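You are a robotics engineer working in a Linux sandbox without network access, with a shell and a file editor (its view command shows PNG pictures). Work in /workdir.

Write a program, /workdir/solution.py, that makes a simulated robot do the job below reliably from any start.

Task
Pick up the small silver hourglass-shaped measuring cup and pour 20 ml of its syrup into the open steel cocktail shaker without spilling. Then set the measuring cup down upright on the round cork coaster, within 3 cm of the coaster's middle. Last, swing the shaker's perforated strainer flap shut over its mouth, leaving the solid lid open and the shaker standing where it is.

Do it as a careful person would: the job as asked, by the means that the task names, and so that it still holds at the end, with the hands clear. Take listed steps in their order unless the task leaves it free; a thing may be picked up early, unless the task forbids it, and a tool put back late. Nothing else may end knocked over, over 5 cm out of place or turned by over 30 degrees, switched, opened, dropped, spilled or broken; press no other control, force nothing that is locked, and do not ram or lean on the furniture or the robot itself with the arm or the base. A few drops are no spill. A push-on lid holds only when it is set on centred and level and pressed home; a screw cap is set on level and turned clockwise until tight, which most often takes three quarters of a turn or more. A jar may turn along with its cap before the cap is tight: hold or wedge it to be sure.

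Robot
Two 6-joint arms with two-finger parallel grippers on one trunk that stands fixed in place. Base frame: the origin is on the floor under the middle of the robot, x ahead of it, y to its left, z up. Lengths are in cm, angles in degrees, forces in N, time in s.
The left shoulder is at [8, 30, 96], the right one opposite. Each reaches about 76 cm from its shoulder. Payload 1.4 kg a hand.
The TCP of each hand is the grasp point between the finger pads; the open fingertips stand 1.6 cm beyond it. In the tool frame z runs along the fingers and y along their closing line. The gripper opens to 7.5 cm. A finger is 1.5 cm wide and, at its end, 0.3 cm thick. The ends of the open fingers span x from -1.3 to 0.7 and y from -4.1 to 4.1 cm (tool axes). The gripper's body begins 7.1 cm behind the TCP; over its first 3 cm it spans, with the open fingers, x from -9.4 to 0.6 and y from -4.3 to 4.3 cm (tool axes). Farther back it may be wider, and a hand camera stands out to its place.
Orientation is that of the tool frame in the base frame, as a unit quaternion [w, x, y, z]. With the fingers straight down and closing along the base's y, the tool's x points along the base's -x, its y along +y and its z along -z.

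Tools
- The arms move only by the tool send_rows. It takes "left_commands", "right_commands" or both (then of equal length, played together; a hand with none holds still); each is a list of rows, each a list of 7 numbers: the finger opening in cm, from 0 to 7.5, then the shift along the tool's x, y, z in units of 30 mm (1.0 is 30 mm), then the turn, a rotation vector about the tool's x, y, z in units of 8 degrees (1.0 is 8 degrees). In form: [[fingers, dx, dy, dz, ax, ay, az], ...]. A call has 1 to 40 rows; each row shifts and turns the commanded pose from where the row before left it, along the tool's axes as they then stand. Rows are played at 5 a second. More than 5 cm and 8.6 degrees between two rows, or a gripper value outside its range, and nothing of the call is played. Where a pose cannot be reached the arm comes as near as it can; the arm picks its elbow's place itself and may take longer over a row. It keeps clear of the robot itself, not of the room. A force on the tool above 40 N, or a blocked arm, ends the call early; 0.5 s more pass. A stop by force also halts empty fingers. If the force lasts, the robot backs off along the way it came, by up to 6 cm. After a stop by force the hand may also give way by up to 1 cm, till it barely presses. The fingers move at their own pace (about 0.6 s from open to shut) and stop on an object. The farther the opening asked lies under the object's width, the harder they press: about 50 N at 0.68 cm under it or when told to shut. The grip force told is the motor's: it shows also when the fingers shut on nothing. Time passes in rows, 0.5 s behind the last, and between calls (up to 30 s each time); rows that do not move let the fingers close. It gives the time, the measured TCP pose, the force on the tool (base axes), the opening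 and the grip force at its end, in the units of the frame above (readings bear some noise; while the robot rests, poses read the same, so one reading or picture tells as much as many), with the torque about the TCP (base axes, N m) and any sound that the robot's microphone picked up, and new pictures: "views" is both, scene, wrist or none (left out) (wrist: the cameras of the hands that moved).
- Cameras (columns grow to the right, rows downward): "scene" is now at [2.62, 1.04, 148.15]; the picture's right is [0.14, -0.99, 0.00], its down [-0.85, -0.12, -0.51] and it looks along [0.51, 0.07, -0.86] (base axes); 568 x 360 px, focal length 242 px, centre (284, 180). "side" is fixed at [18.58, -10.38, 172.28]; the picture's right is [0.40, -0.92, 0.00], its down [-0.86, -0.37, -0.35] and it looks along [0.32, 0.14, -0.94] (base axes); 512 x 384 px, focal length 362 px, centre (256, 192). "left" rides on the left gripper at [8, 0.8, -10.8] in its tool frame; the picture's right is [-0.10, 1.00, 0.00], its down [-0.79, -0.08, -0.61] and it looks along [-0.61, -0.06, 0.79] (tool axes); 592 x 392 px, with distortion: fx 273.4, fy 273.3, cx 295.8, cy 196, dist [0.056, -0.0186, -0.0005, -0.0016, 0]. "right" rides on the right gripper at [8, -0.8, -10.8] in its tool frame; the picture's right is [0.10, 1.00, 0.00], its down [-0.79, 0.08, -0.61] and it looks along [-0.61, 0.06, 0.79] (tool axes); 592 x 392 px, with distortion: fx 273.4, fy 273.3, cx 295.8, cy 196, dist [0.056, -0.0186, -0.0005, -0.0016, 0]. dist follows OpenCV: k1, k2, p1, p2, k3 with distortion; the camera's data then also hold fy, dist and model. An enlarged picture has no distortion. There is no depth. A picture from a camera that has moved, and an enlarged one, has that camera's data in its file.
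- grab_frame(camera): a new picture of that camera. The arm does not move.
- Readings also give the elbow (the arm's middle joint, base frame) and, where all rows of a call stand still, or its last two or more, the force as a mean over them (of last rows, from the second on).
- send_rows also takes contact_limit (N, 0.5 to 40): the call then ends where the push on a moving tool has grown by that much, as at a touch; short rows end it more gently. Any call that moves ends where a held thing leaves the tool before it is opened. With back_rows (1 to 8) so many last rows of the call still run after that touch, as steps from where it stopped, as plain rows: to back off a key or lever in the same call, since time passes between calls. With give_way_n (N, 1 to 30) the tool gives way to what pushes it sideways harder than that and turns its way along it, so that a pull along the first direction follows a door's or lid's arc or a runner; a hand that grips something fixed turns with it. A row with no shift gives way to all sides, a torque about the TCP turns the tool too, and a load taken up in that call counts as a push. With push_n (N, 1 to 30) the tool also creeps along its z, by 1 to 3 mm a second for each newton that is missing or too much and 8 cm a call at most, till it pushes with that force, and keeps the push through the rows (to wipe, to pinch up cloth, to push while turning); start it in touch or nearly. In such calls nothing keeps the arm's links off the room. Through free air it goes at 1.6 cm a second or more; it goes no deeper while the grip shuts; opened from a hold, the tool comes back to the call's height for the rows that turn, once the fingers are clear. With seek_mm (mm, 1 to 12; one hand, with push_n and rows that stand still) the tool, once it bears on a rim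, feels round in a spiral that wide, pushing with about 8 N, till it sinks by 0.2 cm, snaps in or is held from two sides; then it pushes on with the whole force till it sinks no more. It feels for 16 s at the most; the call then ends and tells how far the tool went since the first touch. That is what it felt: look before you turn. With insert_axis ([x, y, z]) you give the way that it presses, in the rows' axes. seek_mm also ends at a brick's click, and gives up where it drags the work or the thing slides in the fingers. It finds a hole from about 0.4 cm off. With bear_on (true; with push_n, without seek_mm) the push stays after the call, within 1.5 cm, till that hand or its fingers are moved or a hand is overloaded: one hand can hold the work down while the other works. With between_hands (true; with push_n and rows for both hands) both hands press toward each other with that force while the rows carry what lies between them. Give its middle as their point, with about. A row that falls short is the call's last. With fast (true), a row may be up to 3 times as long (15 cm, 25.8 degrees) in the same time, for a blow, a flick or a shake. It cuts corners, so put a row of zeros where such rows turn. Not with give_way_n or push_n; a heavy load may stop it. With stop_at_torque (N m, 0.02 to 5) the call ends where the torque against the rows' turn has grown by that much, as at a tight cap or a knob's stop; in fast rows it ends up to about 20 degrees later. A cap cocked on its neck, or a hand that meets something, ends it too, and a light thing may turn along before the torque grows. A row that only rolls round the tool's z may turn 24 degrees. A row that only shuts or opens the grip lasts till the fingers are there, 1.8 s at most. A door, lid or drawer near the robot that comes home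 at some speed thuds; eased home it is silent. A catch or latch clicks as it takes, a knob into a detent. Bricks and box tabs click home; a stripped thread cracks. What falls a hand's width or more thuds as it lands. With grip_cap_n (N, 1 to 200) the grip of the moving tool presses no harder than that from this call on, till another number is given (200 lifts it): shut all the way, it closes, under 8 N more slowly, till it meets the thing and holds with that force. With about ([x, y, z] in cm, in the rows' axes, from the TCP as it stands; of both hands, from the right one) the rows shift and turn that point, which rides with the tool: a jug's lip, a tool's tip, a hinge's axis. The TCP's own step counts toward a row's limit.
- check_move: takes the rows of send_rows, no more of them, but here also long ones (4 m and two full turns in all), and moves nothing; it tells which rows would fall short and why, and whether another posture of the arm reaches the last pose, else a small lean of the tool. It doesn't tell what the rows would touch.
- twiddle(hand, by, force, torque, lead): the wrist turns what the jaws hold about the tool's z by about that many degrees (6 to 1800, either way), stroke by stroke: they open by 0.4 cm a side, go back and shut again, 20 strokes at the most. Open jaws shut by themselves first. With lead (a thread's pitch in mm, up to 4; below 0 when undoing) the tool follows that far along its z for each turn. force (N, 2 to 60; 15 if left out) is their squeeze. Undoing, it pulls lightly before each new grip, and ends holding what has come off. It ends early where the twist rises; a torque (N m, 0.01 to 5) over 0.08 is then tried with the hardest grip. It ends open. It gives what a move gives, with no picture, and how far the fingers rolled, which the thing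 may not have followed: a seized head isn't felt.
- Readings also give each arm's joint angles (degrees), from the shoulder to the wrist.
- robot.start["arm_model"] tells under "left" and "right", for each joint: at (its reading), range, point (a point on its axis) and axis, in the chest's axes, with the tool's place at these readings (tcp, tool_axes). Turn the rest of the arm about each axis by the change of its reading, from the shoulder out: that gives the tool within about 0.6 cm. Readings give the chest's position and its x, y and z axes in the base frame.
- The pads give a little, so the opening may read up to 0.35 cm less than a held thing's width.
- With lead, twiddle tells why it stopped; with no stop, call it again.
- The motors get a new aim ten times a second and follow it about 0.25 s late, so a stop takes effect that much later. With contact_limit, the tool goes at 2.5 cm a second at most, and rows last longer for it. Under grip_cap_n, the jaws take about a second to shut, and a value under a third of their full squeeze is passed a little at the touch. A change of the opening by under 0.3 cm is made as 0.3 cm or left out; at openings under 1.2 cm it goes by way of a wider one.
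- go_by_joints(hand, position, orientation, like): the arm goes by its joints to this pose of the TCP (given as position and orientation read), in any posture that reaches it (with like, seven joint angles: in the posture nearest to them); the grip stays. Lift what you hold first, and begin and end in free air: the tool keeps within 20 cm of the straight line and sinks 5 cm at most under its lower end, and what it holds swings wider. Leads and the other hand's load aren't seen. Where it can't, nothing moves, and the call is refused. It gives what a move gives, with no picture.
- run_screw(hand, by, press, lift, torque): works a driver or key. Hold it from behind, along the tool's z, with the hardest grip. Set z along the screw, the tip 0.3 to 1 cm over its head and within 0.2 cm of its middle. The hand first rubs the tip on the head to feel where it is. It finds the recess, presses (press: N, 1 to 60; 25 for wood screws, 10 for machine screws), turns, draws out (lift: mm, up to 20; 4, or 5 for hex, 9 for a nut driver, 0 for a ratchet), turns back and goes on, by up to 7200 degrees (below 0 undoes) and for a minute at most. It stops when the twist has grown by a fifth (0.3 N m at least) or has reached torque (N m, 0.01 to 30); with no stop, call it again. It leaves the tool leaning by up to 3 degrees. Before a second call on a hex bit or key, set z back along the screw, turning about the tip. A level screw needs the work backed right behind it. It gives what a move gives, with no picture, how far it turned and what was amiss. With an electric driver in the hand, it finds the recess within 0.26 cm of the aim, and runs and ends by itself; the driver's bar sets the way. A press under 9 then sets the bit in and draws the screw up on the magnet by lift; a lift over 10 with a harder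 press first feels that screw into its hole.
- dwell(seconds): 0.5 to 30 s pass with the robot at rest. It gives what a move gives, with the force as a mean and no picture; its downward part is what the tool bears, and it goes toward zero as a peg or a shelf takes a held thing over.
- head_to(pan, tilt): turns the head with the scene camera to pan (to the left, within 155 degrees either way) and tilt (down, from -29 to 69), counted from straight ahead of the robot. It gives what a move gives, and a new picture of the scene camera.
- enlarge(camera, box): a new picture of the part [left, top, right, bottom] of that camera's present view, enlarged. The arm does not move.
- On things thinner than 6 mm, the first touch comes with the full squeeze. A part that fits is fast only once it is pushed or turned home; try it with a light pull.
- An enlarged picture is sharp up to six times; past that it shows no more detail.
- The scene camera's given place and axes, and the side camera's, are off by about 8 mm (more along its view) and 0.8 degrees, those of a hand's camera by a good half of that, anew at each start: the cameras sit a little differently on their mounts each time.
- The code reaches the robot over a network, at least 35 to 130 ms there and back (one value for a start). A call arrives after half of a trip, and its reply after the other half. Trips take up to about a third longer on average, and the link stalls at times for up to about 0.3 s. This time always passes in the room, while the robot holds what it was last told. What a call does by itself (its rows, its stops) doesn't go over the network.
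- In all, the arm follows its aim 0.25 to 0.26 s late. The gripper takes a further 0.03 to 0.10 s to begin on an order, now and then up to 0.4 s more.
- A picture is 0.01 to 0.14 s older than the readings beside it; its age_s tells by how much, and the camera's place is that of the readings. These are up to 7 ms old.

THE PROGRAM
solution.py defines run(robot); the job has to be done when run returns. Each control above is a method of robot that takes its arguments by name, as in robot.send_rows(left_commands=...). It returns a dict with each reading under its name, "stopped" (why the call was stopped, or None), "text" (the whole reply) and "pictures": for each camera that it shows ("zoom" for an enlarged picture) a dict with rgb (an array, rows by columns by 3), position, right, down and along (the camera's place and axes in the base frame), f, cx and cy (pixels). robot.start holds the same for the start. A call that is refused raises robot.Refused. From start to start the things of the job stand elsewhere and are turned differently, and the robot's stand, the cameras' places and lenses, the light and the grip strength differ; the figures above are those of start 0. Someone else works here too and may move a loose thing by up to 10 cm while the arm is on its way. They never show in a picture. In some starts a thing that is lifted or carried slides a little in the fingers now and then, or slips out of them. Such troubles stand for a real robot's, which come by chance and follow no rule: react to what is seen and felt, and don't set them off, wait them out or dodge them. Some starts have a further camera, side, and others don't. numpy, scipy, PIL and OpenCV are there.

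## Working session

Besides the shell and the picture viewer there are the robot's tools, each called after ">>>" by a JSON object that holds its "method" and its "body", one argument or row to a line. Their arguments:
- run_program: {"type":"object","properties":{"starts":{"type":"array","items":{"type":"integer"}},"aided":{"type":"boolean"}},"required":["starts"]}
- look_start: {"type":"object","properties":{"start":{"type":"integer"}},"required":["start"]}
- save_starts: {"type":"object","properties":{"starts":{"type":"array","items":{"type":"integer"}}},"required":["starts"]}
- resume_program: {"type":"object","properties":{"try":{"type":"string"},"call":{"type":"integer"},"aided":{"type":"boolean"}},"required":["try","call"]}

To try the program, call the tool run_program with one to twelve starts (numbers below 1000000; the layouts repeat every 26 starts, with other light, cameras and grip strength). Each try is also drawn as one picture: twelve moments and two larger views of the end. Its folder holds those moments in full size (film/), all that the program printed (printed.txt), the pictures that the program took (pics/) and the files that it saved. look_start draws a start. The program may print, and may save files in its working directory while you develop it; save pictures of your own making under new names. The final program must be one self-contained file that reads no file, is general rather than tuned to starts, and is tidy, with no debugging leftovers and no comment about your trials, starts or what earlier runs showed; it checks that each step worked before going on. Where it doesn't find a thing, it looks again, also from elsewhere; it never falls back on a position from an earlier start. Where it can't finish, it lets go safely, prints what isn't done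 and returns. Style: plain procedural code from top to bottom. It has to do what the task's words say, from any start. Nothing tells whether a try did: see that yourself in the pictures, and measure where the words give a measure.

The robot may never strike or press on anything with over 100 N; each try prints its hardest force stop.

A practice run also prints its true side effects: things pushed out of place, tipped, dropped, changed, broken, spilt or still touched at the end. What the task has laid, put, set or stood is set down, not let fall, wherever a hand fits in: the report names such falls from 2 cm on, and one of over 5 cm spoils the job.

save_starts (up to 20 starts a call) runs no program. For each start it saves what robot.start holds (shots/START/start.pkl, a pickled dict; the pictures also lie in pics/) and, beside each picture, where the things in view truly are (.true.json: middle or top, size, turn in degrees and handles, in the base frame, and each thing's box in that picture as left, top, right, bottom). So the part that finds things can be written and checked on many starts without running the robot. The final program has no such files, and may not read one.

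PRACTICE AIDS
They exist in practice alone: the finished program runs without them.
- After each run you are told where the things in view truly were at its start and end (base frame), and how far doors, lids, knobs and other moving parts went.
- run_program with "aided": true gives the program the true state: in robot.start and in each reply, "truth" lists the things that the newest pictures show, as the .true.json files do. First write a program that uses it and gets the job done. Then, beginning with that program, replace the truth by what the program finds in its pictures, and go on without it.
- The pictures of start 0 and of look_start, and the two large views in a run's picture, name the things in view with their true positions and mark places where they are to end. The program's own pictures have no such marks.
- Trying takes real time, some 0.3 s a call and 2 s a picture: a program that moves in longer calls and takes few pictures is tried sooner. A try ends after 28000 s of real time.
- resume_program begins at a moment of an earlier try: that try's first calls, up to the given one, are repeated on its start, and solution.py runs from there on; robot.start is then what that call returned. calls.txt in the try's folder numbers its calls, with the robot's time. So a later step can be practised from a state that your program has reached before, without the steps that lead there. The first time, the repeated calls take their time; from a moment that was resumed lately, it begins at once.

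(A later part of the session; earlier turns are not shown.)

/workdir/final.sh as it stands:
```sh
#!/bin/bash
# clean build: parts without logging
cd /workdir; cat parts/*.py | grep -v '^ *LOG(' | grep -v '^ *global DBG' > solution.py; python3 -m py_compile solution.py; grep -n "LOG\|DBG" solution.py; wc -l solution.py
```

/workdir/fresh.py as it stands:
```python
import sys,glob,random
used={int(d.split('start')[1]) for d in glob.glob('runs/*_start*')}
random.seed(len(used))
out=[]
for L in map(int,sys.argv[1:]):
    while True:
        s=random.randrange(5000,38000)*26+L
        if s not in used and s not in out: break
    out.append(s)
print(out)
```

```bash
cd /workdir && ./final.sh && python3 unused.py; cp solution.py solution_053.py; python3 -m pyflakes solution.py 2>/dev/null; grep -n -i "start\b\|trial\|run [0-9]\|debug\|open(" solution.py | cut -c1-170; awk '{ if (length($0)>140) c++ } END {print c+0, "long lines"}' solution.py; python3 fresh.py 3 5 6 7 14 15 17 19 20 21 22 23
```

```text
1734 solution.py
coaster_outline unused locals {'eye'}
top_outline unused locals {'eye'}
finger_outline unused locals {'eye'}
calibrate unused locals {'eye'}
shut_strainer unused locals {'job'}
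check_cup unused locals {'arms'}
undefined []
341:def ring(centre, radius, step, a=FORWARD, b=LEFT, start=0, end=360):
342:    count = max(4, int(np.radians(end - start) * radius / step))
343:    t = np.radians(start + (end - start) * (np.arange(count)[:, None] + 0.5) / count)
395:    radius, lift, tab_lift, tab_half, tab_start = LID_SHAPE if azimuth else STRAINER_SHAPE
397:    corners = (tab_start, -1), (tab_start, 1), (9.4, 1), (9.4, -1)
419:    parts += [ring(z * UP, 3.35, 0.4, start=175.3, end=226.6) for z in (-13.45, -2.35)]
429:    return joined([ring(0.05 * UP, 3.36, 0.4), ring(-SHAKER_HEIGHT * UP, 3.3, 0.4, start=azimuth_of(eye) - 90, end=azimuth_of(eye) + 90)]
512:    pose = read_pose(robot.start, hand)
513:    view = moved_camera(robot.start["pictures"][hand], inverse(pose))
544:def rows_along(start, poses, opening):
547:        shift, twist = (pose[0] - start[0]) @ start[1], turn_between(start[1], pose[1])
549:        start = pose
581:    """Go on straight lines through waypoints, with a gentle start and stop. The aim leads as last trimmed."""
863:    pan, tilt = robot.start["head pan, tilt"]
1083:def in_the_open(scene, spots):
1109:def plan_carry(hand, scene, start, goal):
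1112:    costs = total[nearest(spots, start)][0] + 3 * cost_of(stand_ratings(hand, scene, start, wanted_grip(RIM)))
1113:    states = [(*nearest(spots, start), 0, costs.argmin())]
1121:    return costs.min(), [(start, *stops[0][1:]), *stops[1:-1], (goal, *stops[-1][1:])]
1131:    for index in map(tuple, np.argwhere(off_coaster(scene, spots) & in_the_open(scene, spots))):
1217:    start = arm["pose"]
1218:    paths = [sum((between(a, b, 2.0, 9.0) for a, b in zip([start] + route, route)), []) for route in routes]
1219:    rating = merit(arm["hand"], [start] + sum(paths, []), scene, hand_points(arm["width"], arm["cup"]), (1.2, 5.5))
1231:    start, hand, chance = arm["pose"], arm["hand"], np.random.default_rng(len(scene["mishaps"]))
1240:    routes = [[aside(start, height, first), aside(goal, height, second), goal]
1242:    halfway = start[1] @ turn(turn_between(start[1], goal[1]) / 2)
1244:        routes.append([aside(start, start[0][2] + 4, 0), (hub, halfway), aside(goal, goal[0][2] + 4, 0), goal])
1598:        return 3 * cost_of(rating) + 0.25 * np.linalg.norm(place - here) + 2 * (not in_the_open(scene, place))
0 long lines
[667475, 764613, 279246, 799481, 618736, 158927, 795357, 339917, 723132, 300971, 422860, 508531]
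```

```bash
cd /workdir && cat parts/10_geometry.py parts/20_vision.py | grep -v '^ *LOG('
```

```text
# ---------------------------------------------------------------- geometry


def unit(v):
    return v / np.linalg.norm(v, axis=-1, keepdims=True)


def heading(azimuth):
    a = np.radians(azimuth)
    return np.array([np.cos(a), np.sin(a), 0.0])


def azimuth_of(v):
    return np.degrees(np.arctan2(v[1], v[0]))


def turn(vector):
    """Rotation matrix of a rotation vector in degrees."""
    return cv2.Rodrigues(np.radians(np.asarray(vector, float)))[0]


def turn_between(R0, R1):
    """Rotation vector in degrees from R0 to R1, in R0's axes."""
    return Rotation.from_matrix(R0.T @ R1).as_rotvec(degrees=True)


def tool_axes(yaw, pitch, roll=0.0):
    """Tool frame whose fingers point to an azimuth and down by a pitch."""
    return turn(yaw * UP) @ turn([0, 90 + pitch, 0]) @ turn(roll * UP)


def angle_between(a, b):
    return np.degrees(np.arccos(np.clip(unit(a) @ unit(b), -1, 1)))


def leaning_to(axis):
    """Smallest rotation that takes the vertical to this axis."""
    v = np.cross(UP, axis)
    return turn(v / max(np.linalg.norm(v), 1e-9) * angle_between(UP, axis))


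def stood_along(pose, axis):
    return pose[0], leaning_to(axis) @ leaning_to(pose[1][:, 2]).T @ pose[1]


def compose(a, b):
    """Poses are pairs (position, axes); b is given in a's frame."""
    return a[0] + a[1] @ b[0], a[1] @ b[1]


def inverse(a):
    return -a[1].T @ a[0], a[1].T


def placed(pose, points):
    return pose[0] + points @ pose[1].T


def shifted(pose, by):
    return pose[0] + by, pose[1]


def turned_about(pose, pivot, vector):
    """A pose turned about a point that is given in its own frame."""
    R = turn(vector) @ pose[1]
    return placed(pose, pivot) - R @ pivot, R


def between(a, b, step, angle):
    """Evenly spaced poses after a, up to and including b."""
    w = turn_between(a[1], b[1])
    n = int(max(1, np.ceil(np.linalg.norm(b[0] - a[0]) / step), np.ceil(np.linalg.norm(w) / angle)))
    return [(a[0] + (b[0] - a[0]) * k / n, a[1] @ turn(w * k / n)) for k in range(1, n + 1)]


def grid(*axes):
    return np.stack(np.meshgrid(*axes, indexing="ij"), -1).reshape(-1, len(axes))


def span(half, step):
    return np.arange(-int(half / step), int(half / step) + 1) * step


# ---------------------------------------------------------------- fitting outlines to pictures


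def project(pic, X):
    d = np.asarray(X) - pic["position"]
    depth = np.maximum(d @ pic["along"], 1e-3)
    x, y = d @ pic["right"] / depth, d @ pic["down"] / depth
    if "dist" in pic:
        r2 = np.minimum(x * x + y * y, 2.5)
        k = 1 + pic["dist"][0] * r2 + pic["dist"][1] * r2 * r2
        x, y = x * k, y * k
    return np.stack([pic["cx"] + pic["f"] * x, pic["cy"] + pic["f"] * y], -1)


def ray_of(pic, pixel):
    """Lines of sight through pixels of a picture without distortion."""
    xy = (np.asarray(pixel, float) - [pic["cx"], pic["cy"]]) / pic["f"]
    return unit(pic["along"] + xy @ np.array([pic["right"], pic["down"]]))


def size_of(pic):
    return np.array(pic["rgb"].shape[1::-1])


def in_view(pic, X, border=3):
    u = project(pic, X)
    inside = (u >= border).all(-1) & (u < size_of(pic) - border).all(-1)
    return inside & (sample(pic["mask"], u) == 0) if "mask" in pic else inside


def moved_camera(pic, pose):
    out = dict(pic, position=pose[0] + pose[1] @ pic["position"])
    out.update({k: pose[1] @ pic[k] for k in ("right", "down", "along")})
    return out


def sample(image, u):
    return map_coordinates(image, [u[..., 1], u[..., 0]], order=1, mode="nearest")


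def gradient(pic):
    """Brightness gradient in units of the picture's own grain."""
    if "gradient" not in pic:
        g = cv2.GaussianBlur(np.sqrt(pic["rgb"].astype(np.float32).mean(2) + 6), (0, 0), 0.9)
        gx, gy = cv2.Sobel(g, cv2.CV_32F, 1, 0) / 8, cv2.Sobel(g, cv2.CV_32F, 0, 1) / 8
        grain = max(np.median(np.hypot(gx, gy)), 0.02)
        pic["gradient"] = [a * (1 - pic.get("mask", 0)) / grain for a in (gx, gy)]
    return pic["gradient"]


def edge_field(pic, spread):
    """Direction of the edges round each pixel, as a vector at twice their angle."""
    if ("field", spread) not in pic:
        gx, gy = gradient(pic)
        power = gx * gx + gy * gy + 25
        c, s = (cv2.GaussianBlur(a / power, (0, 0), spread) for a in (gx * gx - gy * gy, 2 * gx * gy))
        field = np.stack([c, s], -1) / (np.hypot(c, s) + 0.6 / spread ** 0.5)[..., None]
        pic["field", spread] = np.pad(field, ((1, 1), (1, 1), (0, 0)))
    return pic["field", spread]


def edge_normals(pic, P, T):
    t = unit(project(pic, P + 0.01 * T) - project(pic, P) + 1e-12)
    return np.stack([-t[:, 1], t[:, 0]], -1)


def agreement(pic, P, T, versions, spread):
    """How well the outline, points P with tangents T, lies on edges in each of some slightly moved versions."""
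    n = edge_normals(pic, P, T)
    wanted = np.stack([n[:, 0] ** 2 - n[:, 1] ** 2, 2 * n[:, 0] * n[:, 1]], -1).astype(np.float32)
    u = np.clip(np.rint(project(pic, versions)) + 1, 0, size_of(pic) + 1).astype(int)
    return np.einsum("hpk,pk->h", edge_field(pic, spread)[u[..., 1], u[..., 0]], wanted) / len(P)


def edge_scores(pic, P, T, shifts, spread):
    """How well an outline lies on edges after each of the shifts."""
    parts = np.array_split(shifts, len(shifts) // 2000 + 1)
    return np.concatenate([agreement(pic, P + shifts.mean(0), T, P + part[:, None], spread) for part in parts])


def best_few(scores, places, apart, count):
    scores, picks = scores.copy(), []
    while len(picks) < count and np.isfinite(scores.max()):
        picks.append(scores.argmax())
        scores[np.linalg.norm(places - places[picks[-1]], axis=1) < apart] = -np.inf
    return picks


def outline_at(pic, outline, pose):
    """The parts of an outline that show in the picture with the thing at this pose."""
    p, R = pose
    P, T = outline((pic["position"] - p) @ R)
    return P @ R.T + p, T @ R.T


def pixel_shares(pic, P):
    """Weights that let points which crowd in the picture count as one."""
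    _, cell, count = np.unique(project(pic, P) // 4 @ [1, 1e5], return_inverse=True, return_counts=True)
    return 1 / count[cell]


def refine(pic, outline, pose, slack, reaches=(6, 4, 3, 2, 2)):
    """Pull an outline onto the edges near it. Slack is how far it may turn about x, y and z.

    Gives the pose and the share of the outline that lies on edges.
    """
    gx, gy = gradient(pic)
    stiffness = 1 / np.maximum(np.r_[1.0, 1.0, 1.0, slack], 1e-3) ** 2
    total, quality = np.zeros(6), 0.0
    for reach in reaches:
        P, T = outline_at(pic, outline, pose)
        seen, share = in_view(pic, P), pixel_shares(pic, P)
        if seen.sum() < 25:
            return pose, 0.0
        P, T = P[seen], T[seen]
        u, n, middle = project(pic, P), edge_normals(pic, P, T), P.mean(0)
        steps = span(reach, 0.25)
        sx, sy = (sample(g, u[:, None] + n[:, None] * steps[:, None]) for g in (gx, gy))
        edge = np.maximum(np.abs(sx * n[:, :1] + sy * n[:, 1:]) - np.abs(sx * n[:, 1:] - sy * n[:, :1]), 0)
        peak = np.pad(edge[:, 1:-1] * ((edge[:, 1:-1] >= edge[:, :-2]) & (edge[:, 1:-1] > edge[:, 2:])), ((0, 0), (1, 1)))
        pick = (peak / (peak + 4) * np.exp(-0.85 * (steps / reach) ** 2)).argmax(1)
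        offset, strength = steps[pick], peak[np.arange(len(P)), pick] ** 2
        weight = strength / (strength + 9)
        motions = list(np.eye(3)) + [np.radians(np.cross(a, P - middle)) for a in np.eye(3)]
        J = np.stack([((project(pic, P + 1e-3 * m) - u) * n).sum(1) * 1e3 for m in motions], 1)
        x = np.zeros(6)
        for _ in range(5):
            w = 0.15 * weight / (1 + ((offset - J @ x) / (0.35 * reach)) ** 2) ** 2
            x = np.linalg.solve(J.T @ (J * w[:, None]) + np.diag(stiffness), J.T @ (w * offset) - stiffness * total)
        total += x
        pose = middle + x[:3] + turn(x[3:]) @ (pose[0] - middle), turn(x[3:]) @ pose[1]
        quality = share[seen] @ (weight * (np.abs(offset - J @ x) < 1.2)) / max(share[seen].sum(), 0.45 * share.sum())
    return pose, quality


def best_fit(fits):
    return max(fits, key=lambda fit: fit[1])


def locate(pic, outline, pose, across, deep, slack, turns=((0, 0, 0),), tries=6):
    """Search for an outline round a pose: across and along the line of sight, and turned in the given ways."""
    guesses, scores = [], []
    middle = outline_at(pic, outline, pose)[0].mean(0)
    distance = np.linalg.norm(middle - pic["position"])
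    pixel, ray = distance / pic["f"], (middle - pic["position"]) / distance
    side = unit(np.cross(pic["down"], ray))
    for w in turns:
        turned = middle + turn(w) @ (pose[0] - middle), turn(w) @ pose[1]
        P, T = outline_at(pic, outline, turned)
        zoom_per_cm = P.std(0).max() * 1.7 / distance
        G = grid(span(across, 3 * pixel), span(across, 3 * pixel), span(deep, 3.5 * pixel / zoom_per_cm))
        shifts = G @ np.array([side, np.cross(ray, side), ray])
        score = edge_scores(pic, P[::2], T[::2], shifts, 2.5)
        for i in best_few(score, G * [1, 1, zoom_per_cm], 7 * pixel, tries):
            guesses.append(shifted(turned, shifts[i]))
            scores.append(score[i])
    pose, quality = best_fit(refine(pic, outline, guesses[i], slack) for i in np.argsort(scores)[::-1][:tries])
    return best_fit([(pose, quality), refine(pic, outline, pose, slack, (5, 3, 2, 2))])


# ---------------------------------------------------------------- outlines of the things


def ring(centre, radius, step, a=FORWARD, b=LEFT, start=0, end=360):
    count = max(4, int(np.radians(end - start) * radius / step))
    t = np.radians(start + (end - start) * (np.arange(count)[:, None] + 0.5) / count)
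    return centre + radius * (np.cos(t) * a + np.sin(t) * b), np.cos(t) * b - np.sin(t) * a


def line(a, b, step):
    a, b = np.array(a, float), np.array(b, float)
    count = max(2, int(np.linalg.norm(b - a) / step))
    return a + (np.arange(count)[:, None] + 0.5) / count * (b - a), np.tile(unit(b - a), (count, 1))


def polygon(corners, step):
    return [line(corners[i - 1], corners[i], step) for i in range(len(corners))]


def cone_sides(z0, r0, z1, r1, eye, step):
    cosine = (r0 + (r1 - r0) / (z1 - z0) * (eye[2] - z0)) / max(np.hypot(eye[0], eye[1]), 1e-6)
    if abs(cosine) >= 1:
        return []
    sides = [heading(azimuth_of(eye) + s * np.degrees(np.arccos(cosine))) for s in (-1, 1)]
    return [line(r0 * d + z0 * UP, r1 * d + z1 * UP, step) for d in sides]


def joined(parts):
    return tuple(np.vstack(x) for x in zip(*parts))


def unhidden(parts, eye, solid, depth):
    P, T = joined(parts)
    clear = ~solid(P[:, None] + unit(eye - P)[:, None] * np.arange(0.15, depth, 0.2)[:, None]).any(1)
    return P[clear], T[clear]


def cup_outline(eye, side_step=0.2):
    """The cup's frame has its origin in the middle of the foot."""
    parts = [ring(z * UP, r, step) for z, r, step in zip(CUP_Z, CUP_R, (0.1, 0.2, 0.2, 0.1))]
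    parts += cone_sides(CUP_Z[0], CUP_R[0], CUP_Z[1], CUP_R[1], eye, side_step)
    parts += cone_sides(CUP_Z[2], CUP_R[2], CUP_Z[3], CUP_R[3], eye, side_step)
    return unhidden(parts, eye, inside_cup, 9)


def inside_cup(Q):
    return np.hypot(Q[..., 0], Q[..., 1]) < np.interp(Q[..., 2], CUP_Z, CUP_R, left=-1, right=-1) - 0.01


def flap_frame(azimuth, opening):
    """Hinge point, direction to the tab, outer normal and hinge axis of a flap, from the shaker's mouth."""
    out, a = heading(azimuth), np.radians(opening)
    return HINGE_RADIUS * out, np.sin(a) * UP - np.cos(a) * out, np.cos(a) * UP + np.sin(a) * out, heading(azimuth + 90)


def flap_parts(azimuth, opening):
    """The outlines of a flap's disc and of its tab."""
    radius, lift, tab_lift, tab_half, tab_start = LID_SHAPE if azimuth else STRAINER_SHAPE
    hinge, up, normal, axis = flap_frame(azimuth, opening)
    corners = (tab_start, -1), (tab_start, 1), (9.4, 1), (9.4, -1)
    tab = polygon([hinge + tab_lift * normal + u * up + s * tab_half * axis for u, s in corners], 0.3)
    return [ring(hinge + HINGE_RADIUS * up + lift * normal, radius, 0.3, up, axis), joined(tab)]


def inside_shaker(Q, opening):
    z, radial, lateral = Q[..., 2], Q @ heading(HANDLE_AZIMUTH), np.abs(Q @ heading(HANDLE_AZIMUTH + 90))
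    inside = (Q[..., 0] ** 2 + Q[..., 1] ** 2 < 3.3 ** 2) & (z < -0.3)
    for far, half, _, high in HANDLE_BLOCKS:
        inside |= (radial > 3.5) & (radial < far - 0.03) & (lateral < half - 0.03) & (z < high - 0.03)
    for azimuth, angle, (radius, lift, *_) in (0, opening, STRAINER_SHAPE), (LID_AZIMUTH, FLAP_OPEN, LID_SHAPE):
        hinge, up, normal, _ = flap_frame(azimuth, angle)
        d = Q - (hinge + HINGE_RADIUS * up + lift * normal)
        inside |= (np.abs(d @ normal) < 0.11) & (np.einsum("...k,...k->...", d, d) < (radius - 0.3) ** 2)
    return inside


def shaker_outline(eye, opening=FLAP_OPEN):
    """The shaker's frame has its origin in the middle of the mouth and x toward the strainer's hinge."""
    parts = [ring(0.05 * UP, 3.36, 0.3), ring(-15.1 * UP, 3.3, 0.35), ring(-SHAKER_HEIGHT * UP, 3.3, 0.8)]
    parts += cone_sides(-15, 3.35, -0.3, 3.35, eye, 0.4) + flap_parts(0, opening) + flap_parts(LID_AZIMUTH, FLAP_OPEN)
    parts += [line(3.35 * heading(a) - 13.45 * UP, 3.35 * heading(a) - 2.35 * UP, 0.4) for a in (175.3, 226.6)]
    parts += [ring(z * UP, 3.35, 0.4, start=175.3, end=226.6) for z in (-13.45, -2.35)]
    out, side = heading(HANDLE_AZIMUTH), heading(HANDLE_AZIMUTH + 90)
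    for far, half, low, high in HANDLE_BLOCKS:
        corners = np.array([r * out + s * half * side for r, s in ((3.45, -1), (far, -1), (far, 1), (3.45, 1))])
        parts += polygon(corners + high * UP, 0.5) + [line(c + low * UP, c + high * UP, 0.5) for c in corners]
    return unhidden(parts, eye, lambda Q: inside_shaker(Q, opening), 16)


def tin_outline(eye):
    """What shows of the shaker whichever way it is turned."""
    return joined([ring(0.05 * UP, 3.36, 0.4), ring(-SHAKER_HEIGHT * UP, 3.3, 0.4, start=azimuth_of(eye) - 90, end=azimuth_of(eye) + 90)]
                  + cone_sides(-15, 3.35, -0.3, 3.35, eye, 0.6))


def coaster_outline(eye):
    return ring(0 * UP, COASTER_RADIUS, 0.25)


def glass_outline(eye):
    return joined([ring(6 * UP, 2.45, 0.25), ring(0 * UP, 1.75, 0.6)] + cone_sides(0, 1.75, 6, 2.45, eye, 0.5))


def top_outline(eye):
    """The worktop and the cabinet beside it. The frame is in the top's middle, with x toward the wall."""
    x, y = TOP_HALF
    parts = polygon([(x, y, 0), (-x, y, 0), (-x, -y, 0), (x, -y, 0)], 1.0)
    return joined(parts + [line((-18, -32.6, 14), (26, -32.6, 14), 1.5)])


def finger_outline(hand):
    """The edges of the open fingers that the hand's camera sees, in the tool frame."""
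    P, T = joined([line(e[:3], e[3:], 0.15) for e in FINGER_EDGES])
    mirror = [1, SIDE[hand], 1]
    return lambda eye: (P * mirror, T * mirror)


def outline_of(scene, name):
    return {"cup": cup_outline, "coaster": coaster_outline, "glass": glass_outline, "top": top_outline,
            "shaker": lambda eye: shaker_outline(eye, scene["opening"])}[name]


# ---------------------------------------------------------------- reading the syrup's level and the strainer's angle


def peak_of(values, places, allowed):
    """The place and the height of the highest allowed peak."""
    k = np.where(allowed, values, -np.inf).argmax()
    weights = np.maximum(values - values[k] / 2, 0) * (np.abs(np.arange(len(values)) - k) < 7)
    return weights @ places / max(weights.sum(), 1e-9), values[k]


def syrup_level(pic, cup, highest):
    """The height at which the cup's far inner wall first turns dark, and the strength of that edge. Reflections lie below.

    The bright rim above it shows by how much the cup's fit is off.
    """
    eye = placed(inverse(cup), pic["position"])
    z = np.arange(CUP_HEIGHT + 0.4, 3.6, -0.02)
    around = np.array([heading(azimuth_of(-eye) + a) for a in span(50, 2)])
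    wall = (np.polyval(np.polyfit(CUP_Z[2:], CUP_R[2:], 1), z) - 0.06)[:, None, None] * around + z[:, None, None] * UP
    shade = sample(np.log(pic["rgb"].mean(2) + 10), project(pic, placed(cup, wall)))
    darkening, z = np.median(shade[:-8] - shade[8:], 1), z[4:-4]
    first = z[np.argmax((darkening > 0.17) & (z < highest - 0.08))]
    level, strength = peak_of(darkening, z, (z < highest - 0.08) & (z > first - 0.28))
    rim = peak_of(darkening, z, z > CUP_HEIGHT - 0.3)[0]
    return level - 0.65 * (rim - CUP_HEIGHT + 0.1), strength


def strainer_angle(pic, shaker):
    """The angle at which the strainer's disc and tab lie best on edges, and how well they do."""
    eye, angles, scores = placed(inverse(shaker), pic["position"]), np.arange(-2, 107, 1.0), []
    shifts = grid(span(0.1, 0.1), span(0.1, 0.1), [0.0])
    for angle in angles:
        score = 0
        for part in flap_parts(0, angle):
            P, T = unhidden([part], eye, lambda Q: inside_shaker(Q, angle), 16)
            if len(P):
                share = len(P) / max(len(P), 0.6 * len(part[0]))
                score = score + share * edge_scores(pic, placed(shaker, P), T @ shaker[1].T, shifts, 1.2) / 2
        scores.append(np.max(score))
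    return max(angles[np.argmax(scores)], 0), max(scores)
```

>>> {"method": "run_program", "body": {
  "starts": [667475,764613,279246,799481,618736,158927,795357,339917,723132,300971,422860,508531]
}}

```text
start 667475: the program ran to its end; ended at 330 s after 288 calls; force stops 0; side effects: none; picture: runs/053_start667475/film.png
truly, at the start (base frame, cm): jigger middle [36.1, -0.4, 76.4], turned -168.0 degrees; left cocktail shaker middle [58.5, 4.3, 79.9], turned -135.0 degrees; coaster middle [59.1, -15.3, 72.3], turned 88.0 degrees; left cocktail shaker strainer middle [56.9, 0.6, 92.5], turned to 102.0 degrees (shut 0.0, open 104.0); shot glass middle [51.9, 23.6, 75.0], turned 45.0 degrees; glasswasher start button middle [50.9, -22.6, 64.1], slid to -0.0 (shut 0.0, open 0.2); left cocktail shaker lid middle [63.1, 6.0, 91.9], turned to 102.1 degrees (shut 0.0, open 104.0); glasswasher program dial middle [31.9, -4.9, 64.7], turned to 0.0 degrees (shut 0.0, open 240.0)
truly, at the end (base frame, cm): jigger middle [59.6, -15.2, 77.0], turned -169.0 degrees; left cocktail shaker middle [58.5, 4.3, 79.9], turned -135.0 degrees; coaster middle [59.1, -15.3, 72.3], turned 88.0 degrees; left cocktail shaker strainer middle [57.4, 6.0, 87.5], turned to -0.0 degrees (shut 0.0, open 104.0); shot glass middle [51.9, 23.6, 75.0], turned 45.0 degrees; glasswasher start button middle [50.9, -22.6, 64.1], slid to -0.0 (shut 0.0, open 0.2); left cocktail shaker lid middle [63.2, 6.0, 91.8], turned to 103.2 degrees (shut 0.0, open 104.0); glasswasher program dial middle [31.9, -4.9, 64.7], turned to 0.0 degrees (shut 0.0, open 240.0); glasswasher power button middle [25.4, 2.8, 64.1], slid to -0.0 (shut 0.0, open 0.2)
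truly, parts that move: left cocktail shaker strainer turns from 0 (shut) to 104 (open) degrees: 102 at the start, -0 to 102.1 on the way, -0 at the end; glasswasher start button slides from 0 (shut) to 2 (open) mm: -0 at the start, -0 to -0 on the way, -0 at the end; left cocktail shaker lid turns from 0 (shut) to 104 (open) degrees: 102.1 at the start, 102.1 to 103.2 on the way, 103.2 at the end; glasswasher program dial turns from 0 (shut) to 240 (open) degrees: 0 at the start, 0 to 0 on the way, 0 at the end; glasswasher door turns from 0 (shut) to 88 (open) degrees: -0 at the start, -0 to -0 on the way, -0 at the end; glasswasher power button slides from 0 (shut) to 2 (open) mm: -0 at the start, -0 to -0 on the way, -0 at the end; machine isolator switch turns from 0 (shut) to 90 (open) degrees: 90 at the start, 90 to 90 on the way, 90 at the end
Poured 19.1 ml of 24.7 ml.
Done.

start 764613: the program ran to its end; ended at 308 s after 273 calls; force stops 0; side effects: none; picture: runs/053_start764613/film.png
truly, at the start (base frame, cm): jigger middle [34.0, 0.9, 76.4], turned 172.0 degrees; left cocktail shaker middle [44.9, 16.2, 79.9], turned -31.0 degrees; coaster middle [54.2, -11.2, 72.3], turned -50.0 degrees; left cocktail shaker strainer middle [48.9, 15.6, 92.5], turned to 102.0 degrees (shut 0.0, open 104.0); left cocktail shaker lid middle [42.2, 20.3, 91.9], turned to 102.1 degrees (shut 0.0, open 104.0); shot glass middle [51.8, 23.5, 75.0], turned 45.0 degrees; glasswasher start button middle [50.9, -22.6, 64.1], slid to -0.0 (shut 0.0, open 0.2); glasswasher program dial middle [31.9, -4.9, 64.7], turned to 0.0 degrees (shut 0.0, open 240.0)
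truly, at the end (base frame, cm): jigger middle [54.8, -10.7, 77.0], turned 173.0 degrees; left cocktail shaker middle [44.9, 16.2, 79.9], turned -31.0 degrees; coaster middle [54.2, -11.2, 72.3], turned -50.0 degrees; left cocktail shaker strainer middle [43.6, 14.8, 87.5], turned to -0.0 degrees (shut 0.0, open 104.0); left cocktail shaker lid middle [42.2, 20.4, 91.8], turned to 103.2 degrees (shut 0.0, open 104.0); shot glass middle [51.8, 23.5, 75.0], turned 45.0 degrees; glasswasher start button middle [50.9, -22.6, 64.1], slid to -0.0 (shut 0.0, open 0.2); glasswasher program dial middle [31.9, -4.9, 64.7], turned to 0.0 degrees (shut 0.0, open 240.0)
truly, parts that move: left cocktail shaker strainer turns from 0 (shut) to 104 (open) degrees: 102 at the start, -0 to 102.2 on the way, -0 at the end; left cocktail shaker lid turns from 0 (shut) to 104 (open) degrees: 102.1 at the start, 102.1 to 103.2 on the way, 103.2 at the end; glasswasher start button slides from 0 (shut) to 2 (open) mm: -0 at the start, -0 to -0 on the way, -0 at the end; glasswasher program dial turns from 0 (shut) to 240 (open) degrees: 0 at the start, 0 to 0 on the way, 0 at the end; glasswasher door turns from 0 (shut) to 88 (open) degrees: -0 at the start, -0 to -0 on the way, -0 at the end; glasswasher power button slides from 0 (shut) to 2 (open) mm: -0 at the start, -0 to -0 on the way, -0 at the end; machine isolator switch turns from 0 (shut) to 90 (open) degrees: 90 at the start, 90 to 90 on the way, 90 at the end
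Poured 21.1 ml of 24.6 ml.
Done.

start 279246: the program ran to its end; ended at 283 s after 233 calls; force stops 0; side effects: none; picture: runs/053_start279246/film.png
truly, at the start (base frame, cm): jigger middle [45.7, 26.5, 76.4], turned -86.0 degrees; left cocktail shaker middle [65.1, -9.2, 79.9], turned -102.0 degrees; coaster middle [37.0, -3.8, 72.3], turned 27.0 degrees; left cocktail shaker strainer middle [65.8, -13.2, 92.5], turned to 102.0 degrees (shut 0.0, open 104.0); glasswasher program dial middle [29.1, 19.0, 64.7], turned to 0.0 degrees (shut 0.0, open 240.0); glasswasher start button middle [30.0, -7.0, 64.1], slid to -0.0 (shut 0.0, open 0.2); shot glass middle [70.3, 14.1, 75.0], turned 0.0 degrees; bottle cooler door middle [34.9, -51.6, 49.8], turned to 0.0 degrees (shut 0.0, open 112.0); left cocktail shaker lid middle [68.1, -5.3, 91.9], turned to 102.1 degrees (shut 0.0, open 104.0)
truly, at the end (base frame, cm): jigger middle [37.7, -4.7, 77.0], turned -85.0 degrees; left cocktail shaker middle [65.1, -9.2, 79.9], turned -102.0 degrees; coaster middle [37.0, -3.8, 72.3], turned 27.0 degrees; left cocktail shaker strainer middle [63.2, -8.4, 87.5], turned to -0.0 degrees (shut 0.0, open 104.0); glasswasher power button middle [30.0, 29.0, 64.1], slid to -0.0 (shut 0.0, open 0.2); glasswasher program dial middle [29.1, 19.0, 64.7], turned to 0.0 degrees (shut 0.0, open 240.0); glasswasher start button middle [30.0, -7.0, 64.1], slid to -0.0 (shut 0.0, open 0.2)
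truly, parts that move: left cocktail shaker strainer turns from 0 (shut) to 104 (open) degrees: 102 at the start, -0 to 102.2 on the way, -0 at the end; glasswasher program dial turns from 0 (shut) to 240 (open) degrees: 0 at the start, 0 to 0 on the way, 0 at the end; glasswasher start button slides from 0 (shut) to 2 (open) mm: -0 at the start, -0 to -0 on the way, -0 at the end; bottle cooler door turns from 0 (shut) to 112 (open) degrees: 0 at the start, 0 to 0 on the way, 0 at the end; left cocktail shaker lid turns from 0 (shut) to 104 (open) degrees: 102.1 at the start, 102.1 to 103.2 on the way, 103.2 at the end; glasswasher power button slides from 0 (shut) to 2 (open) mm: -0 at the start, -0 to -0 on the way, -0 at the end; glasswasher door turns from 0 (shut) to 88 (open) degrees: -0 at the start, -0 to -0 on the way, -0 at the end; machine isolator switch turns from 0 (shut) to 90 (open) degrees: 90 at the start, 90 to 90 on the way, 90 at the end
Poured 20.0 ml of 25.2 ml.
Done.

start 799481: the program ran to its end; ended at 329 s after 285 calls; force stops 0; side effects: none; picture: runs/053_start799481/film.png
truly, at the start (base frame, cm): jigger middle [30.4, -1.6, 76.4], turned 173.0 degrees; left cocktail shaker middle [47.1, 2.6, 79.9], turned -51.0 degrees; coaster middle [52.8, -15.6, 72.3], turned 24.0 degrees; left cocktail shaker strainer middle [50.6, 0.7, 92.5], turned to 102.0 degrees (shut 0.0, open 104.0); shot glass middle [50.6, 22.3, 75.0], turned 45.0 degrees; left cocktail shaker lid middle [46.0, 7.4, 91.9], turned to 102.1 degrees (shut 0.0, open 104.0); glasswasher start button middle [47.4, -26.2, 64.1], slid to -0.0 (shut 0.0, open 0.2); glasswasher program dial middle [28.3, -8.4, 64.7], turned to 0.0 degrees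 (shut 0.0, open 240.0)
truly, at the end (base frame, cm): jigger middle [53.3, -15.7, 77.0], turned -136.0 degrees; left cocktail shaker middle [47.1, 2.6, 79.9], turned -51.0 degrees; coaster middle [52.8, -15.6, 72.3], turned 24.0 degrees; left cocktail shaker strainer middle [45.4, 1.7, 87.5], turned to -0.0 degrees (shut 0.0, open 104.0); left cocktail shaker lid middle [46.0, 7.5, 91.9], turned to 102.8 degrees (shut 0.0, open 104.0); shot glass middle [50.6, 22.3, 75.0], turned 45.0 degrees; glasswasher start button middle [47.4, -26.2, 64.1], slid to -0.0 (shut 0.0, open 0.2); glasswasher program dial middle [28.3, -8.4, 64.7], turned to 0.0 degrees (shut 0.0, open 240.0)
truly, parts that move: left cocktail shaker strainer turns from 0 (shut) to 104 (open) degrees: 102 at the start, -0 to 102.1 on the way, -0 at the end; left cocktail shaker lid turns from 0 (shut) to 104 (open) degrees: 102.1 at the start, 102.1 to 102.8 on the way, 102.8 at the end; glasswasher start button slides from 0 (shut) to 2 (open) mm: -0 at the start, -0 to -0 on the way, -0 at the end; glasswasher program dial turns from 0 (shut) to 240 (open) degrees: 0 at the start, 0 to 0 on the way, 0 at the end; glasswasher door turns from 0 (shut) to 88 (open) degrees: -0 at the start, -0 to -0 on the way, -0 at the end; machine isolator switch turns from 0 (shut) to 90 (open) degrees: 90 at the start, 90 to 90 on the way, 90 at the end
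Poured 20.6 ml of 24.6 ml.
Done.

start 618736: the program ran to its end; ended at 330 s after 292 calls; force stops 0; side effects: none; picture: runs/053_start618736/film.png
truly, at the start (base frame, cm): jigger middle [39.2, 1.6, 76.4], turned 177.0 degrees; left cocktail shaker middle [64.5, 8.3, 79.9], turned -108.0 degrees; coaster middle [55.1, 0.1, 72.3], turned 142.0 degrees; left cocktail shaker strainer middle [64.8, 4.3, 92.5], turned to 102.0 degrees (shut 0.0, open 104.0); shot glass middle [58.1, 29.8, 75.0], turned 45.0 degrees; glasswasher start button middle [47.4, -26.2, 64.1], slid to -0.0 (shut 0.0, open 0.2); left cocktail shaker lid middle [67.8, 11.9, 91.9], turned to 102.1 degrees (shut 0.0, open 104.0); glasswasher program dial middle [28.3, -8.4, 64.7], turned to 0.0 degrees (shut 0.0, open 240.0)
truly, at the end (base frame, cm): jigger middle [55.5, 0.0, 77.0], turned -179.0 degrees; left cocktail shaker middle [64.5, 8.3, 79.9], turned -108.0 degrees; coaster middle [55.1, 0.1, 72.3], turned 142.0 degrees; left cocktail shaker strainer middle [62.7, 9.3, 87.5], turned to -0.0 degrees (shut 0.0, open 104.0); shot glass middle [58.1, 29.8, 75.0], turned 45.0 degrees; glasswasher start button middle [47.4, -26.2, 64.1], slid to -0.0 (shut 0.0, open 0.2); glasswasher program dial middle [28.3, -8.4, 64.7], turned to 0.0 degrees (shut 0.0, open 240.0); left cocktail shaker lid middle [67.9, 11.9, 91.8], turned to 102.9 degrees (shut 0.0, open 104.0)
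truly, parts that move: left cocktail shaker strainer turns from 0 (shut) to 104 (open) degrees: 102 at the start, -0 to 102.1 on the way, -0 at the end; glasswasher start button slides from 0 (shut) to 2 (open) mm: -0 at the start, -0 to -0 on the way, -0 at the end; left cocktail shaker lid turns from 0 (shut) to 104 (open) degrees: 102.1 at the start, 102.1 to 102.9 on the way, 102.9 at the end; glasswasher program dial turns from 0 (shut) to 240 (open) degrees: 0 at the start, 0 to 0 on the way, 0 at the end; glasswasher door turns from 0 (shut) to 88 (open) degrees: -0 at the start, -0 to -0 on the way, -0 at the end; machine isolator switch turns from 0 (shut) to 90 (open) degrees: 90 at the start, 90 to 90 on the way, 90 at the end
Poured 19.0 ml of 25.0 ml.
Done.

start 158927: the program ran to its end; ended at 285 s after 250 calls; force stops 0; side effects: none; picture: runs/053_start158927/film.png
truly, at the start (base frame, cm): jigger middle [43.5, 9.8, 76.4], turned -70.0 degrees; left cocktail shaker middle [65.1, 13.5, 79.9], turned -18.0 degrees; coaster middle [66.9, -7.4, 72.3], turned 48.0 degrees; left cocktail shaker strainer middle [69.1, 13.8, 92.5], turned to 102.0 degrees (shut 0.0, open 104.0); shot glass middle [58.2, 22.8, 75.0], turned 45.0 degrees; left cocktail shaker lid middle [61.5, 16.9, 91.9], turned to 102.1 degrees (shut 0.0, open 104.0); glasswasher start button middle [54.4, -26.2, 64.1], slid to -0.0 (shut 0.0, open 0.2); glasswasher program dial middle [35.4, -8.4, 64.7], turned to 0.0 degrees (shut 0.0, open 240.0)
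truly, at the end (base frame, cm): jigger middle [67.4, -7.3, 77.0], turned -67.0 degrees; left cocktail shaker middle [65.1, 13.5, 79.9], turned -19.0 degrees; coaster middle [66.9, -7.4, 72.3], turned 48.0 degrees; left cocktail shaker strainer middle [64.1, 11.8, 87.5], turned to 1.2 degrees (shut 0.0, open 104.0); left cocktail shaker lid middle [61.5, 17.0, 91.8], turned to 103.7 degrees (shut 0.0, open 104.0); shot glass middle [58.2, 22.8, 75.0], turned 45.0 degrees; glasswasher start button middle [54.4, -26.2, 64.1], slid to -0.0 (shut 0.0, open 0.2); glasswasher program dial middle [35.4, -8.4, 64.7], turned to 0.0 degrees (shut 0.0, open 240.0)
truly, parts that move: left cocktail shaker strainer turns from 0 (shut) to 104 (open) degrees: 102 at the start, -0 to 102.2 on the way, 1.2 at the end; left cocktail shaker lid turns from 0 (shut) to 104 (open) degrees: 102.1 at the start, 102.1 to 103.7 on the way, 103.7 at the end; glasswasher start button slides from 0 (shut) to 2 (open) mm: -0 at the start, -0 to -0 on the way, -0 at the end; glasswasher program dial turns from 0 (shut) to 240 (open) degrees: 0 at the start, 0 to 0 on the way, 0 at the end; glasswasher door turns from 0 (shut) to 88 (open) degrees: -0 at the start, -0 to -0 on the way, -0 at the end; machine isolator switch turns from 0 (shut) to 90 (open) degrees: 90 at the start, 90 to 90 on the way, 90 at the end
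Poured 19.0 ml of 24.9 ml.
Done.

start 795357: the program ran to its end; ended at 418 s after 354 calls; force stops 0; side effects: none; picture: runs/053_start795357/film.png
truly, at the start (base frame, cm): jigger middle [51.7, 15.1, 76.4], turned 53.0 degrees; left cocktail shaker middle [59.2, 4.4, 79.9], turned -168.0 degrees; coaster middle [50.4, -12.4, 72.3], turned 104.0 degrees; left cocktail shaker strainer middle [55.8, 2.1, 92.5], turned to 102.0 degrees (shut 0.0, open 104.0); shot glass middle [62.1, 33.8, 75.0], turned 45.0 degrees; glasswasher start button middle [50.9, -22.6, 64.1], slid to -0.0 (shut 0.0, open 0.2); glasswasher program dial middle [31.9, -4.9, 64.7], turned to 0.0 degrees (shut 0.0, open 240.0); left cocktail shaker lid middle [63.9, 3.2, 91.9], turned to 102.1 degrees (shut 0.0, open 104.0)
truly, at the end (base frame, cm): jigger middle [51.8, -11.9, 77.0], turned 36.0 degrees; left cocktail shaker middle [59.2, 4.4, 79.9], turned -169.0 degrees; coaster middle [50.4, -12.4, 72.3], turned 103.0 degrees; left cocktail shaker strainer middle [59.2, 6.4, 87.5], turned to 1.0 degrees (shut 0.0, open 104.0); shot glass middle [62.1, 33.8, 75.0], turned 45.0 degrees; glasswasher start button middle [50.9, -22.6, 64.1], slid to -0.0 (shut 0.0, open 0.2); glasswasher program dial middle [31.9, -4.9, 64.7], turned to 0.0 degrees (shut 0.0, open 240.0); glasswasher power button middle [25.4, 2.8, 64.1], slid to -0.0 (shut 0.0, open 0.2)
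truly, parts that move: left cocktail shaker strainer turns from 0 (shut) to 104 (open) degrees: 102 at the start, -0 to 102.3 on the way, 1 at the end; glasswasher start button slides from 0 (shut) to 2 (open) mm: -0 at the start, -0 to -0 on the way, -0 at the end; glasswasher program dial turns from 0 (shut) to 240 (open) degrees: 0 at the start, 0 to 0 on the way, 0 at the end; left cocktail shaker lid turns from 0 (shut) to 104 (open) degrees: 102.1 at the start, 102.1 to 103.8 on the way, 103.8 at the end; glasswasher door turns from 0 (shut) to 88 (open) degrees: -0 at the start, -0 to -0 on the way, -0 at the end; machine isolator switch turns from 0 (shut) to 90 (open) degrees: 90 at the start, 90 to 90 on the way, 90 at the end; glasswasher power button slides from 0 (shut) to 2 (open) mm: -0 at the start, -0 to -0 on the way, -0 at the end
Poured 20.4 ml of 25.2 ml.
Done.

start 339917: the program ran to its end; ended at 270 s after 207 calls; force stops 0; side effects: none; picture: runs/053_start339917/film.png
truly, at the start (base frame, cm): jigger middle [38.1, 12.4, 76.4], turned -77.0 degrees; left cocktail shaker middle [55.5, 14.3, 79.9], turned 65.0 degrees; coaster middle [58.5, -16.2, 72.3], turned 152.0 degrees; left cocktail shaker strainer middle [55.7, 18.3, 92.5], turned to 102.0 degrees (shut 0.0, open 104.0); left cocktail shaker lid middle [51.7, 11.1, 91.9], turned to 102.1 degrees (shut 0.0, open 104.0); shot glass middle [60.4, 24.9, 75.0], turned 45.0 degrees; glasswasher start button middle [50.9, -22.6, 64.1], slid to -0.0 (shut 0.0, open 0.2); glasswasher program dial middle [31.9, -4.9, 64.7], turned to 0.0 degrees (shut 0.0, open 240.0)
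truly, at the end (base frame, cm): jigger middle [59.0, -16.3, 77.0], turned -5.0 degrees; left cocktail shaker middle [55.5, 14.2, 79.9], turned 64.0 degrees; coaster middle [58.5, -16.2, 72.3], turned 152.0 degrees; left cocktail shaker strainer middle [57.1, 13.0, 87.5], turned to -0.0 degrees (shut 0.0, open 104.0); left cocktail shaker lid middle [51.6, 11.1, 91.8], turned to 103.0 degrees (shut 0.0, open 104.0); shot glass middle [60.4, 24.9, 75.0], turned 45.0 degrees; glasswasher start button middle [50.9, -22.6, 64.1], slid to -0.0 (shut 0.0, open 0.2); glasswasher program dial middle [31.9, -4.9, 64.7], turned to 0.0 degrees (shut 0.0, open 240.0)
truly, parts that move: left cocktail shaker strainer turns from 0 (shut) to 104 (open) degrees: 102 at the start, -0 to 102.1 on the way, -0 at the end; left cocktail shaker lid turns from 0 (shut) to 104 (open) degrees: 102.1 at the start, 102.1 to 103 on the way, 103 at the end; glasswasher start button slides from 0 (shut) to 2 (open) mm: -0 at the start, -0 to -0 on the way, -0 at the end; glasswasher program dial turns from 0 (shut) to 240 (open) degrees: 0 at the start, 0 to 0 on the way, 0 at the end; glasswasher door turns from 0 (shut) to 88 (open) degrees: -0 at the start, -0 to -0 on the way, -0 at the end; machine isolator switch turns from 0 (shut) to 90 (open) degrees: 90 at the start, 90 to 90 on the way, 90 at the end
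Poured 22.2 ml of 25.0 ml.
Done.

start 723132: the program ran to its end; ended at 251 s after 215 calls; force stops 0; side effects: none; picture: runs/053_start723132/film.png
truly, at the start (base frame, cm): jigger middle [42.3, 15.4, 76.4], turned 109.0 degrees; left cocktail shaker middle [70.8, 8.7, 79.9], turned 137.0 degrees; coaster middle [50.7, -4.5, 72.3], turned 136.0 degrees; left cocktail shaker strainer middle [67.1, 10.1, 92.5], turned to 102.0 degrees (shut 0.0, open 104.0); glasswasher start button middle [47.4, -26.2, 64.1], slid to -0.0 (shut 0.0, open 0.2); shot glass middle [58.9, 19.3, 75.0], turned 45.0 degrees; glasswasher program dial middle [28.3, -8.4, 64.7], turned to 0.0 degrees (shut 0.0, open 240.0); left cocktail shaker lid middle [72.6, 4.1, 91.9], turned to 102.1 degrees (shut 0.0, open 104.0)
truly, at the end (base frame, cm): jigger middle [51.5, -4.1, 77.0], turned 109.0 degrees; left cocktail shaker middle [70.8, 8.7, 79.9], turned 137.0 degrees; coaster middle [50.7, -4.5, 72.3], turned 136.0 degrees; left cocktail shaker strainer middle [72.4, 9.8, 87.5], turned to -0.0 degrees (shut 0.0, open 104.0); glasswasher start button middle [47.4, -26.2, 64.1], slid to -0.0 (shut 0.0, open 0.2); shot glass middle [58.9, 19.3, 75.0], turned 45.0 degrees; glasswasher program dial middle [28.3, -8.4, 64.7], turned to 0.0 degrees (shut 0.0, open 240.0)
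truly, parts that move: left cocktail shaker strainer turns from 0 (shut) to 104 (open) degrees: 102 at the start, -0 to 103 on the way, -0 at the end; glasswasher start button slides from 0 (shut) to 2 (open) mm: -0 at the start, -0 to -0 on the way, -0 at the end; glasswasher program dial turns from 0 (shut) to 240 (open) degrees: 0 at the start, 0 to 0 on the way, 0 at the end; left cocktail shaker lid turns from 0 (shut) to 104 (open) degrees: 102.1 at the start, 102.1 to 103 on the way, 103 at the end; glasswasher door turns from 0 (shut) to 88 (open) degrees: -0 at the start, -0 to -0 on the way, -0 at the end; machine isolator switch turns from 0 (shut) to 90 (open) degrees: 90 at the start, 90 to 90 on the way, 90 at the end
Poured 20.7 ml of 25.1 ml.
Done.

start 300971: the program ran to its end; ended at 421 s after 340 calls; force stops 0; side effects: none; picture: runs/053_start300971/film.png
truly, at the start (base frame, cm): jigger middle [32.4, 2.0, 76.4], turned -40.0 degrees; left cocktail shaker middle [46.6, 4.2, 79.9], turned -17.0 degrees; coaster middle [54.3, -23.1, 72.3], turned -46.0 degrees; left cocktail shaker strainer middle [50.6, 4.6, 92.5], turned to 102.0 degrees (shut 0.0, open 104.0); left cocktail shaker lid middle [43.0, 7.6, 91.9], turned to 102.1 degrees (shut 0.0, open 104.0); shot glass middle [54.1, 18.7, 75.0], turned 45.0 degrees; glasswasher start button middle [50.9, -29.7, 64.1], slid to -0.0 (shut 0.0, open 0.2); glasswasher program dial middle [31.9, -12.0, 64.7], turned to 0.0 degrees (shut 0.0, open 240.0)
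truly, at the end (base frame, cm): jigger middle [54.6, -23.2, 77.0], turned 61.0 degrees; left cocktail shaker middle [46.6, 4.2, 79.9], turned -17.0 degrees; coaster middle [54.3, -23.1, 72.3], turned -46.0 degrees; left cocktail shaker strainer middle [45.6, 2.5, 87.5], turned to -0.0 degrees (shut 0.0, open 104.0); left cocktail shaker lid middle [42.9, 7.7, 91.8], turned to 103.7 degrees (shut 0.0, open 104.0); shot glass middle [54.1, 18.7, 75.0], turned 45.0 degrees; glasswasher start button middle [50.9, -29.7, 64.1], slid to -0.0 (shut 0.0, open 0.2); glasswasher program dial middle [31.9, -12.0, 64.7], turned to 0.0 degrees (shut 0.0, open 240.0); glasswasher power button middle [25.4, -4.3, 64.1], slid to -0.0 (shut 0.0, open 0.2)
truly, parts that move: left cocktail shaker strainer turns from 0 (shut) to 104 (open) degrees: 102 at the start, -0 to 102.2 on the way, -0 at the end; left cocktail shaker lid turns from 0 (shut) to 104 (open) degrees: 102.1 at the start, 102.1 to 103.7 on the way, 103.7 at the end; glasswasher start button slides from 0 (shut) to 2 (open) mm: -0 at the start, -0 to -0 on the way, -0 at the end; glasswasher program dial turns from 0 (shut) to 240 (open) degrees: 0 at the start, 0 to 0 on the way, 0 at the end; glasswasher power button slides from 0 (shut) to 2 (open) mm: -0 at the start, -0 to -0 on the way, -0 at the end; glasswasher door turns from 0 (shut) to 88 (open) degrees: -0 at the start, -0 to -0 on the way, -0 at the end; machine isolator switch turns from 0 (shut) to 90 (open) degrees: 90 at the start, 90 to 90 on the way, 90 at the end
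Poured 20.1 ml of 24.5 ml.
Done.

start 422860: the program ran to its end; ended at 338 s after 278 calls; force stops 0; side effects: none; picture: runs/053_start422860/film.png
truly, at the start (base frame, cm): jigger middle [40.2, 6.9, 76.4], turned 119.0 degrees; left cocktail shaker middle [52.0, 0.0, 79.9], turned -20.0 degrees; coaster middle [54.1, -15.5, 72.3], turned -34.0 degrees; left cocktail shaker strainer middle [56.0, 0.1, 92.5], turned to 102.0 degrees (shut 0.0, open 104.0); shot glass middle [51.0, 27.2, 75.0], turned 45.0 degrees; glasswasher start button middle [47.4, -26.2, 64.1], slid to -0.0 (shut 0.0, open 0.2); left cocktail shaker lid middle [48.5, 3.6, 91.9], turned to 102.1 degrees (shut 0.0, open 104.0); glasswasher program dial middle [28.3, -8.4, 64.7], turned to 0.0 degrees (shut 0.0, open 240.0)
truly, at the end (base frame, cm): jigger middle [54.8, -15.2, 77.0], turned 103.0 degrees; left cocktail shaker middle [51.8, 0.0, 79.9], turned -22.0 degrees; coaster middle [54.1, -15.5, 72.3], turned -34.0 degrees; left cocktail shaker strainer middle [50.7, -1.6, 87.5], turned to -0.0 degrees (shut 0.0, open 104.0); shot glass middle [51.0, 27.2, 75.0], turned 45.0 degrees; left cocktail shaker lid middle [48.5, 3.7, 91.8], turned to 103.1 degrees (shut 0.0, open 104.0); glasswasher start button middle [47.4, -26.2, 64.1], slid to -0.0 (shut 0.0, open 0.2); glasswasher program dial middle [28.3, -8.4, 64.7], turned to 0.0 degrees (shut 0.0, open 240.0)
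truly, parts that move: left cocktail shaker strainer turns from 0 (shut) to 104 (open) degrees: 102 at the start, -0 to 102.1 on the way, -0 at the end; glasswasher start button slides from 0 (shut) to 2 (open) mm: -0 at the start, -0 to -0 on the way, -0 at the end; left cocktail shaker lid turns from 0 (shut) to 104 (open) degrees: 102.1 at the start, 102.1 to 103.1 on the way, 103.1 at the end; glasswasher program dial turns from 0 (shut) to 240 (open) degrees: 0 at the start, 0 to 0 on the way, 0 at the end; glasswasher door turns from 0 (shut) to 88 (open) degrees: -0 at the start, -0 to -0 on the way, -0 at the end; machine isolator switch turns from 0 (shut) to 90 (open) degrees: 90 at the start, 90 to 90 on the way, 90 at the end
Poured 19.3 ml of 25.1 ml.
Done.

start 508531: the program ran to its end; ended at 322 s after 284 calls; force stops 0; side effects: none; picture: runs/053_start508531/film.png
truly, at the start (base frame, cm): jigger middle [46.0, 1.3, 76.4], turned -148.0 degrees; left cocktail shaker middle [72.8, 9.4, 79.9], turned -21.0 degrees; coaster middle [52.9, -11.2, 72.3], turned 61.0 degrees; left cocktail shaker strainer middle [76.8, 9.5, 92.5], turned to 102.0 degrees (shut 0.0, open 104.0); glasswasher start button middle [47.4, -26.2, 64.1], slid to -0.0 (shut 0.0, open 0.2); shot glass middle [61.3, 16.9, 75.0], turned 45.0 degrees; glasswasher program dial middle [28.3, -8.4, 64.7], turned to 0.0 degrees (shut 0.0, open 240.0); left cocktail shaker lid middle [69.5, 13.0, 91.9], turned to 102.1 degrees (shut 0.0, open 104.0)
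truly, at the end (base frame, cm): jigger middle [53.8, -11.8, 77.0], turned -138.0 degrees; left cocktail shaker middle [72.9, 9.4, 79.9], turned -20.0 degrees; coaster middle [52.9, -11.2, 72.3], turned 61.0 degrees; left cocktail shaker strainer middle [71.8, 7.7, 87.5], turned to -0.0 degrees (shut 0.0, open 104.0); glasswasher start button middle [47.4, -26.2, 64.1], slid to -0.0 (shut 0.0, open 0.2); glasswasher program dial middle [28.3, -8.4, 64.7], turned to 0.0 degrees (shut 0.0, open 240.0); shot glass middle [61.3, 16.9, 75.0], turned 45.0 degrees
truly, parts that move: left cocktail shaker strainer turns from 0 (shut) to 104 (open) degrees: 102 at the start, -0 to 102.1 on the way, -0 at the end; glasswasher start button slides from 0 (shut) to 2 (open) mm: -0 at the start, -0 to -0 on the way, -0 at the end; glasswasher program dial turns from 0 (shut) to 240 (open) degrees: 0 at the start, 0 to 0 on the way, 0 at the end; left cocktail shaker lid turns from 0 (shut) to 104 (open) degrees: 102.1 at the start, 102.1 to 104 on the way, 104 at the end; glasswasher door turns from 0 (shut) to 88 (open) degrees: -0 at the start, -0 to -0 on the way, -0 at the end; machine isolator switch turns from 0 (shut) to 90 (open) degrees: 90 at the start, 90 to 90 on the way, 90 at the end
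Poured 20.1 ml of 25.1 ml.
Done.
```

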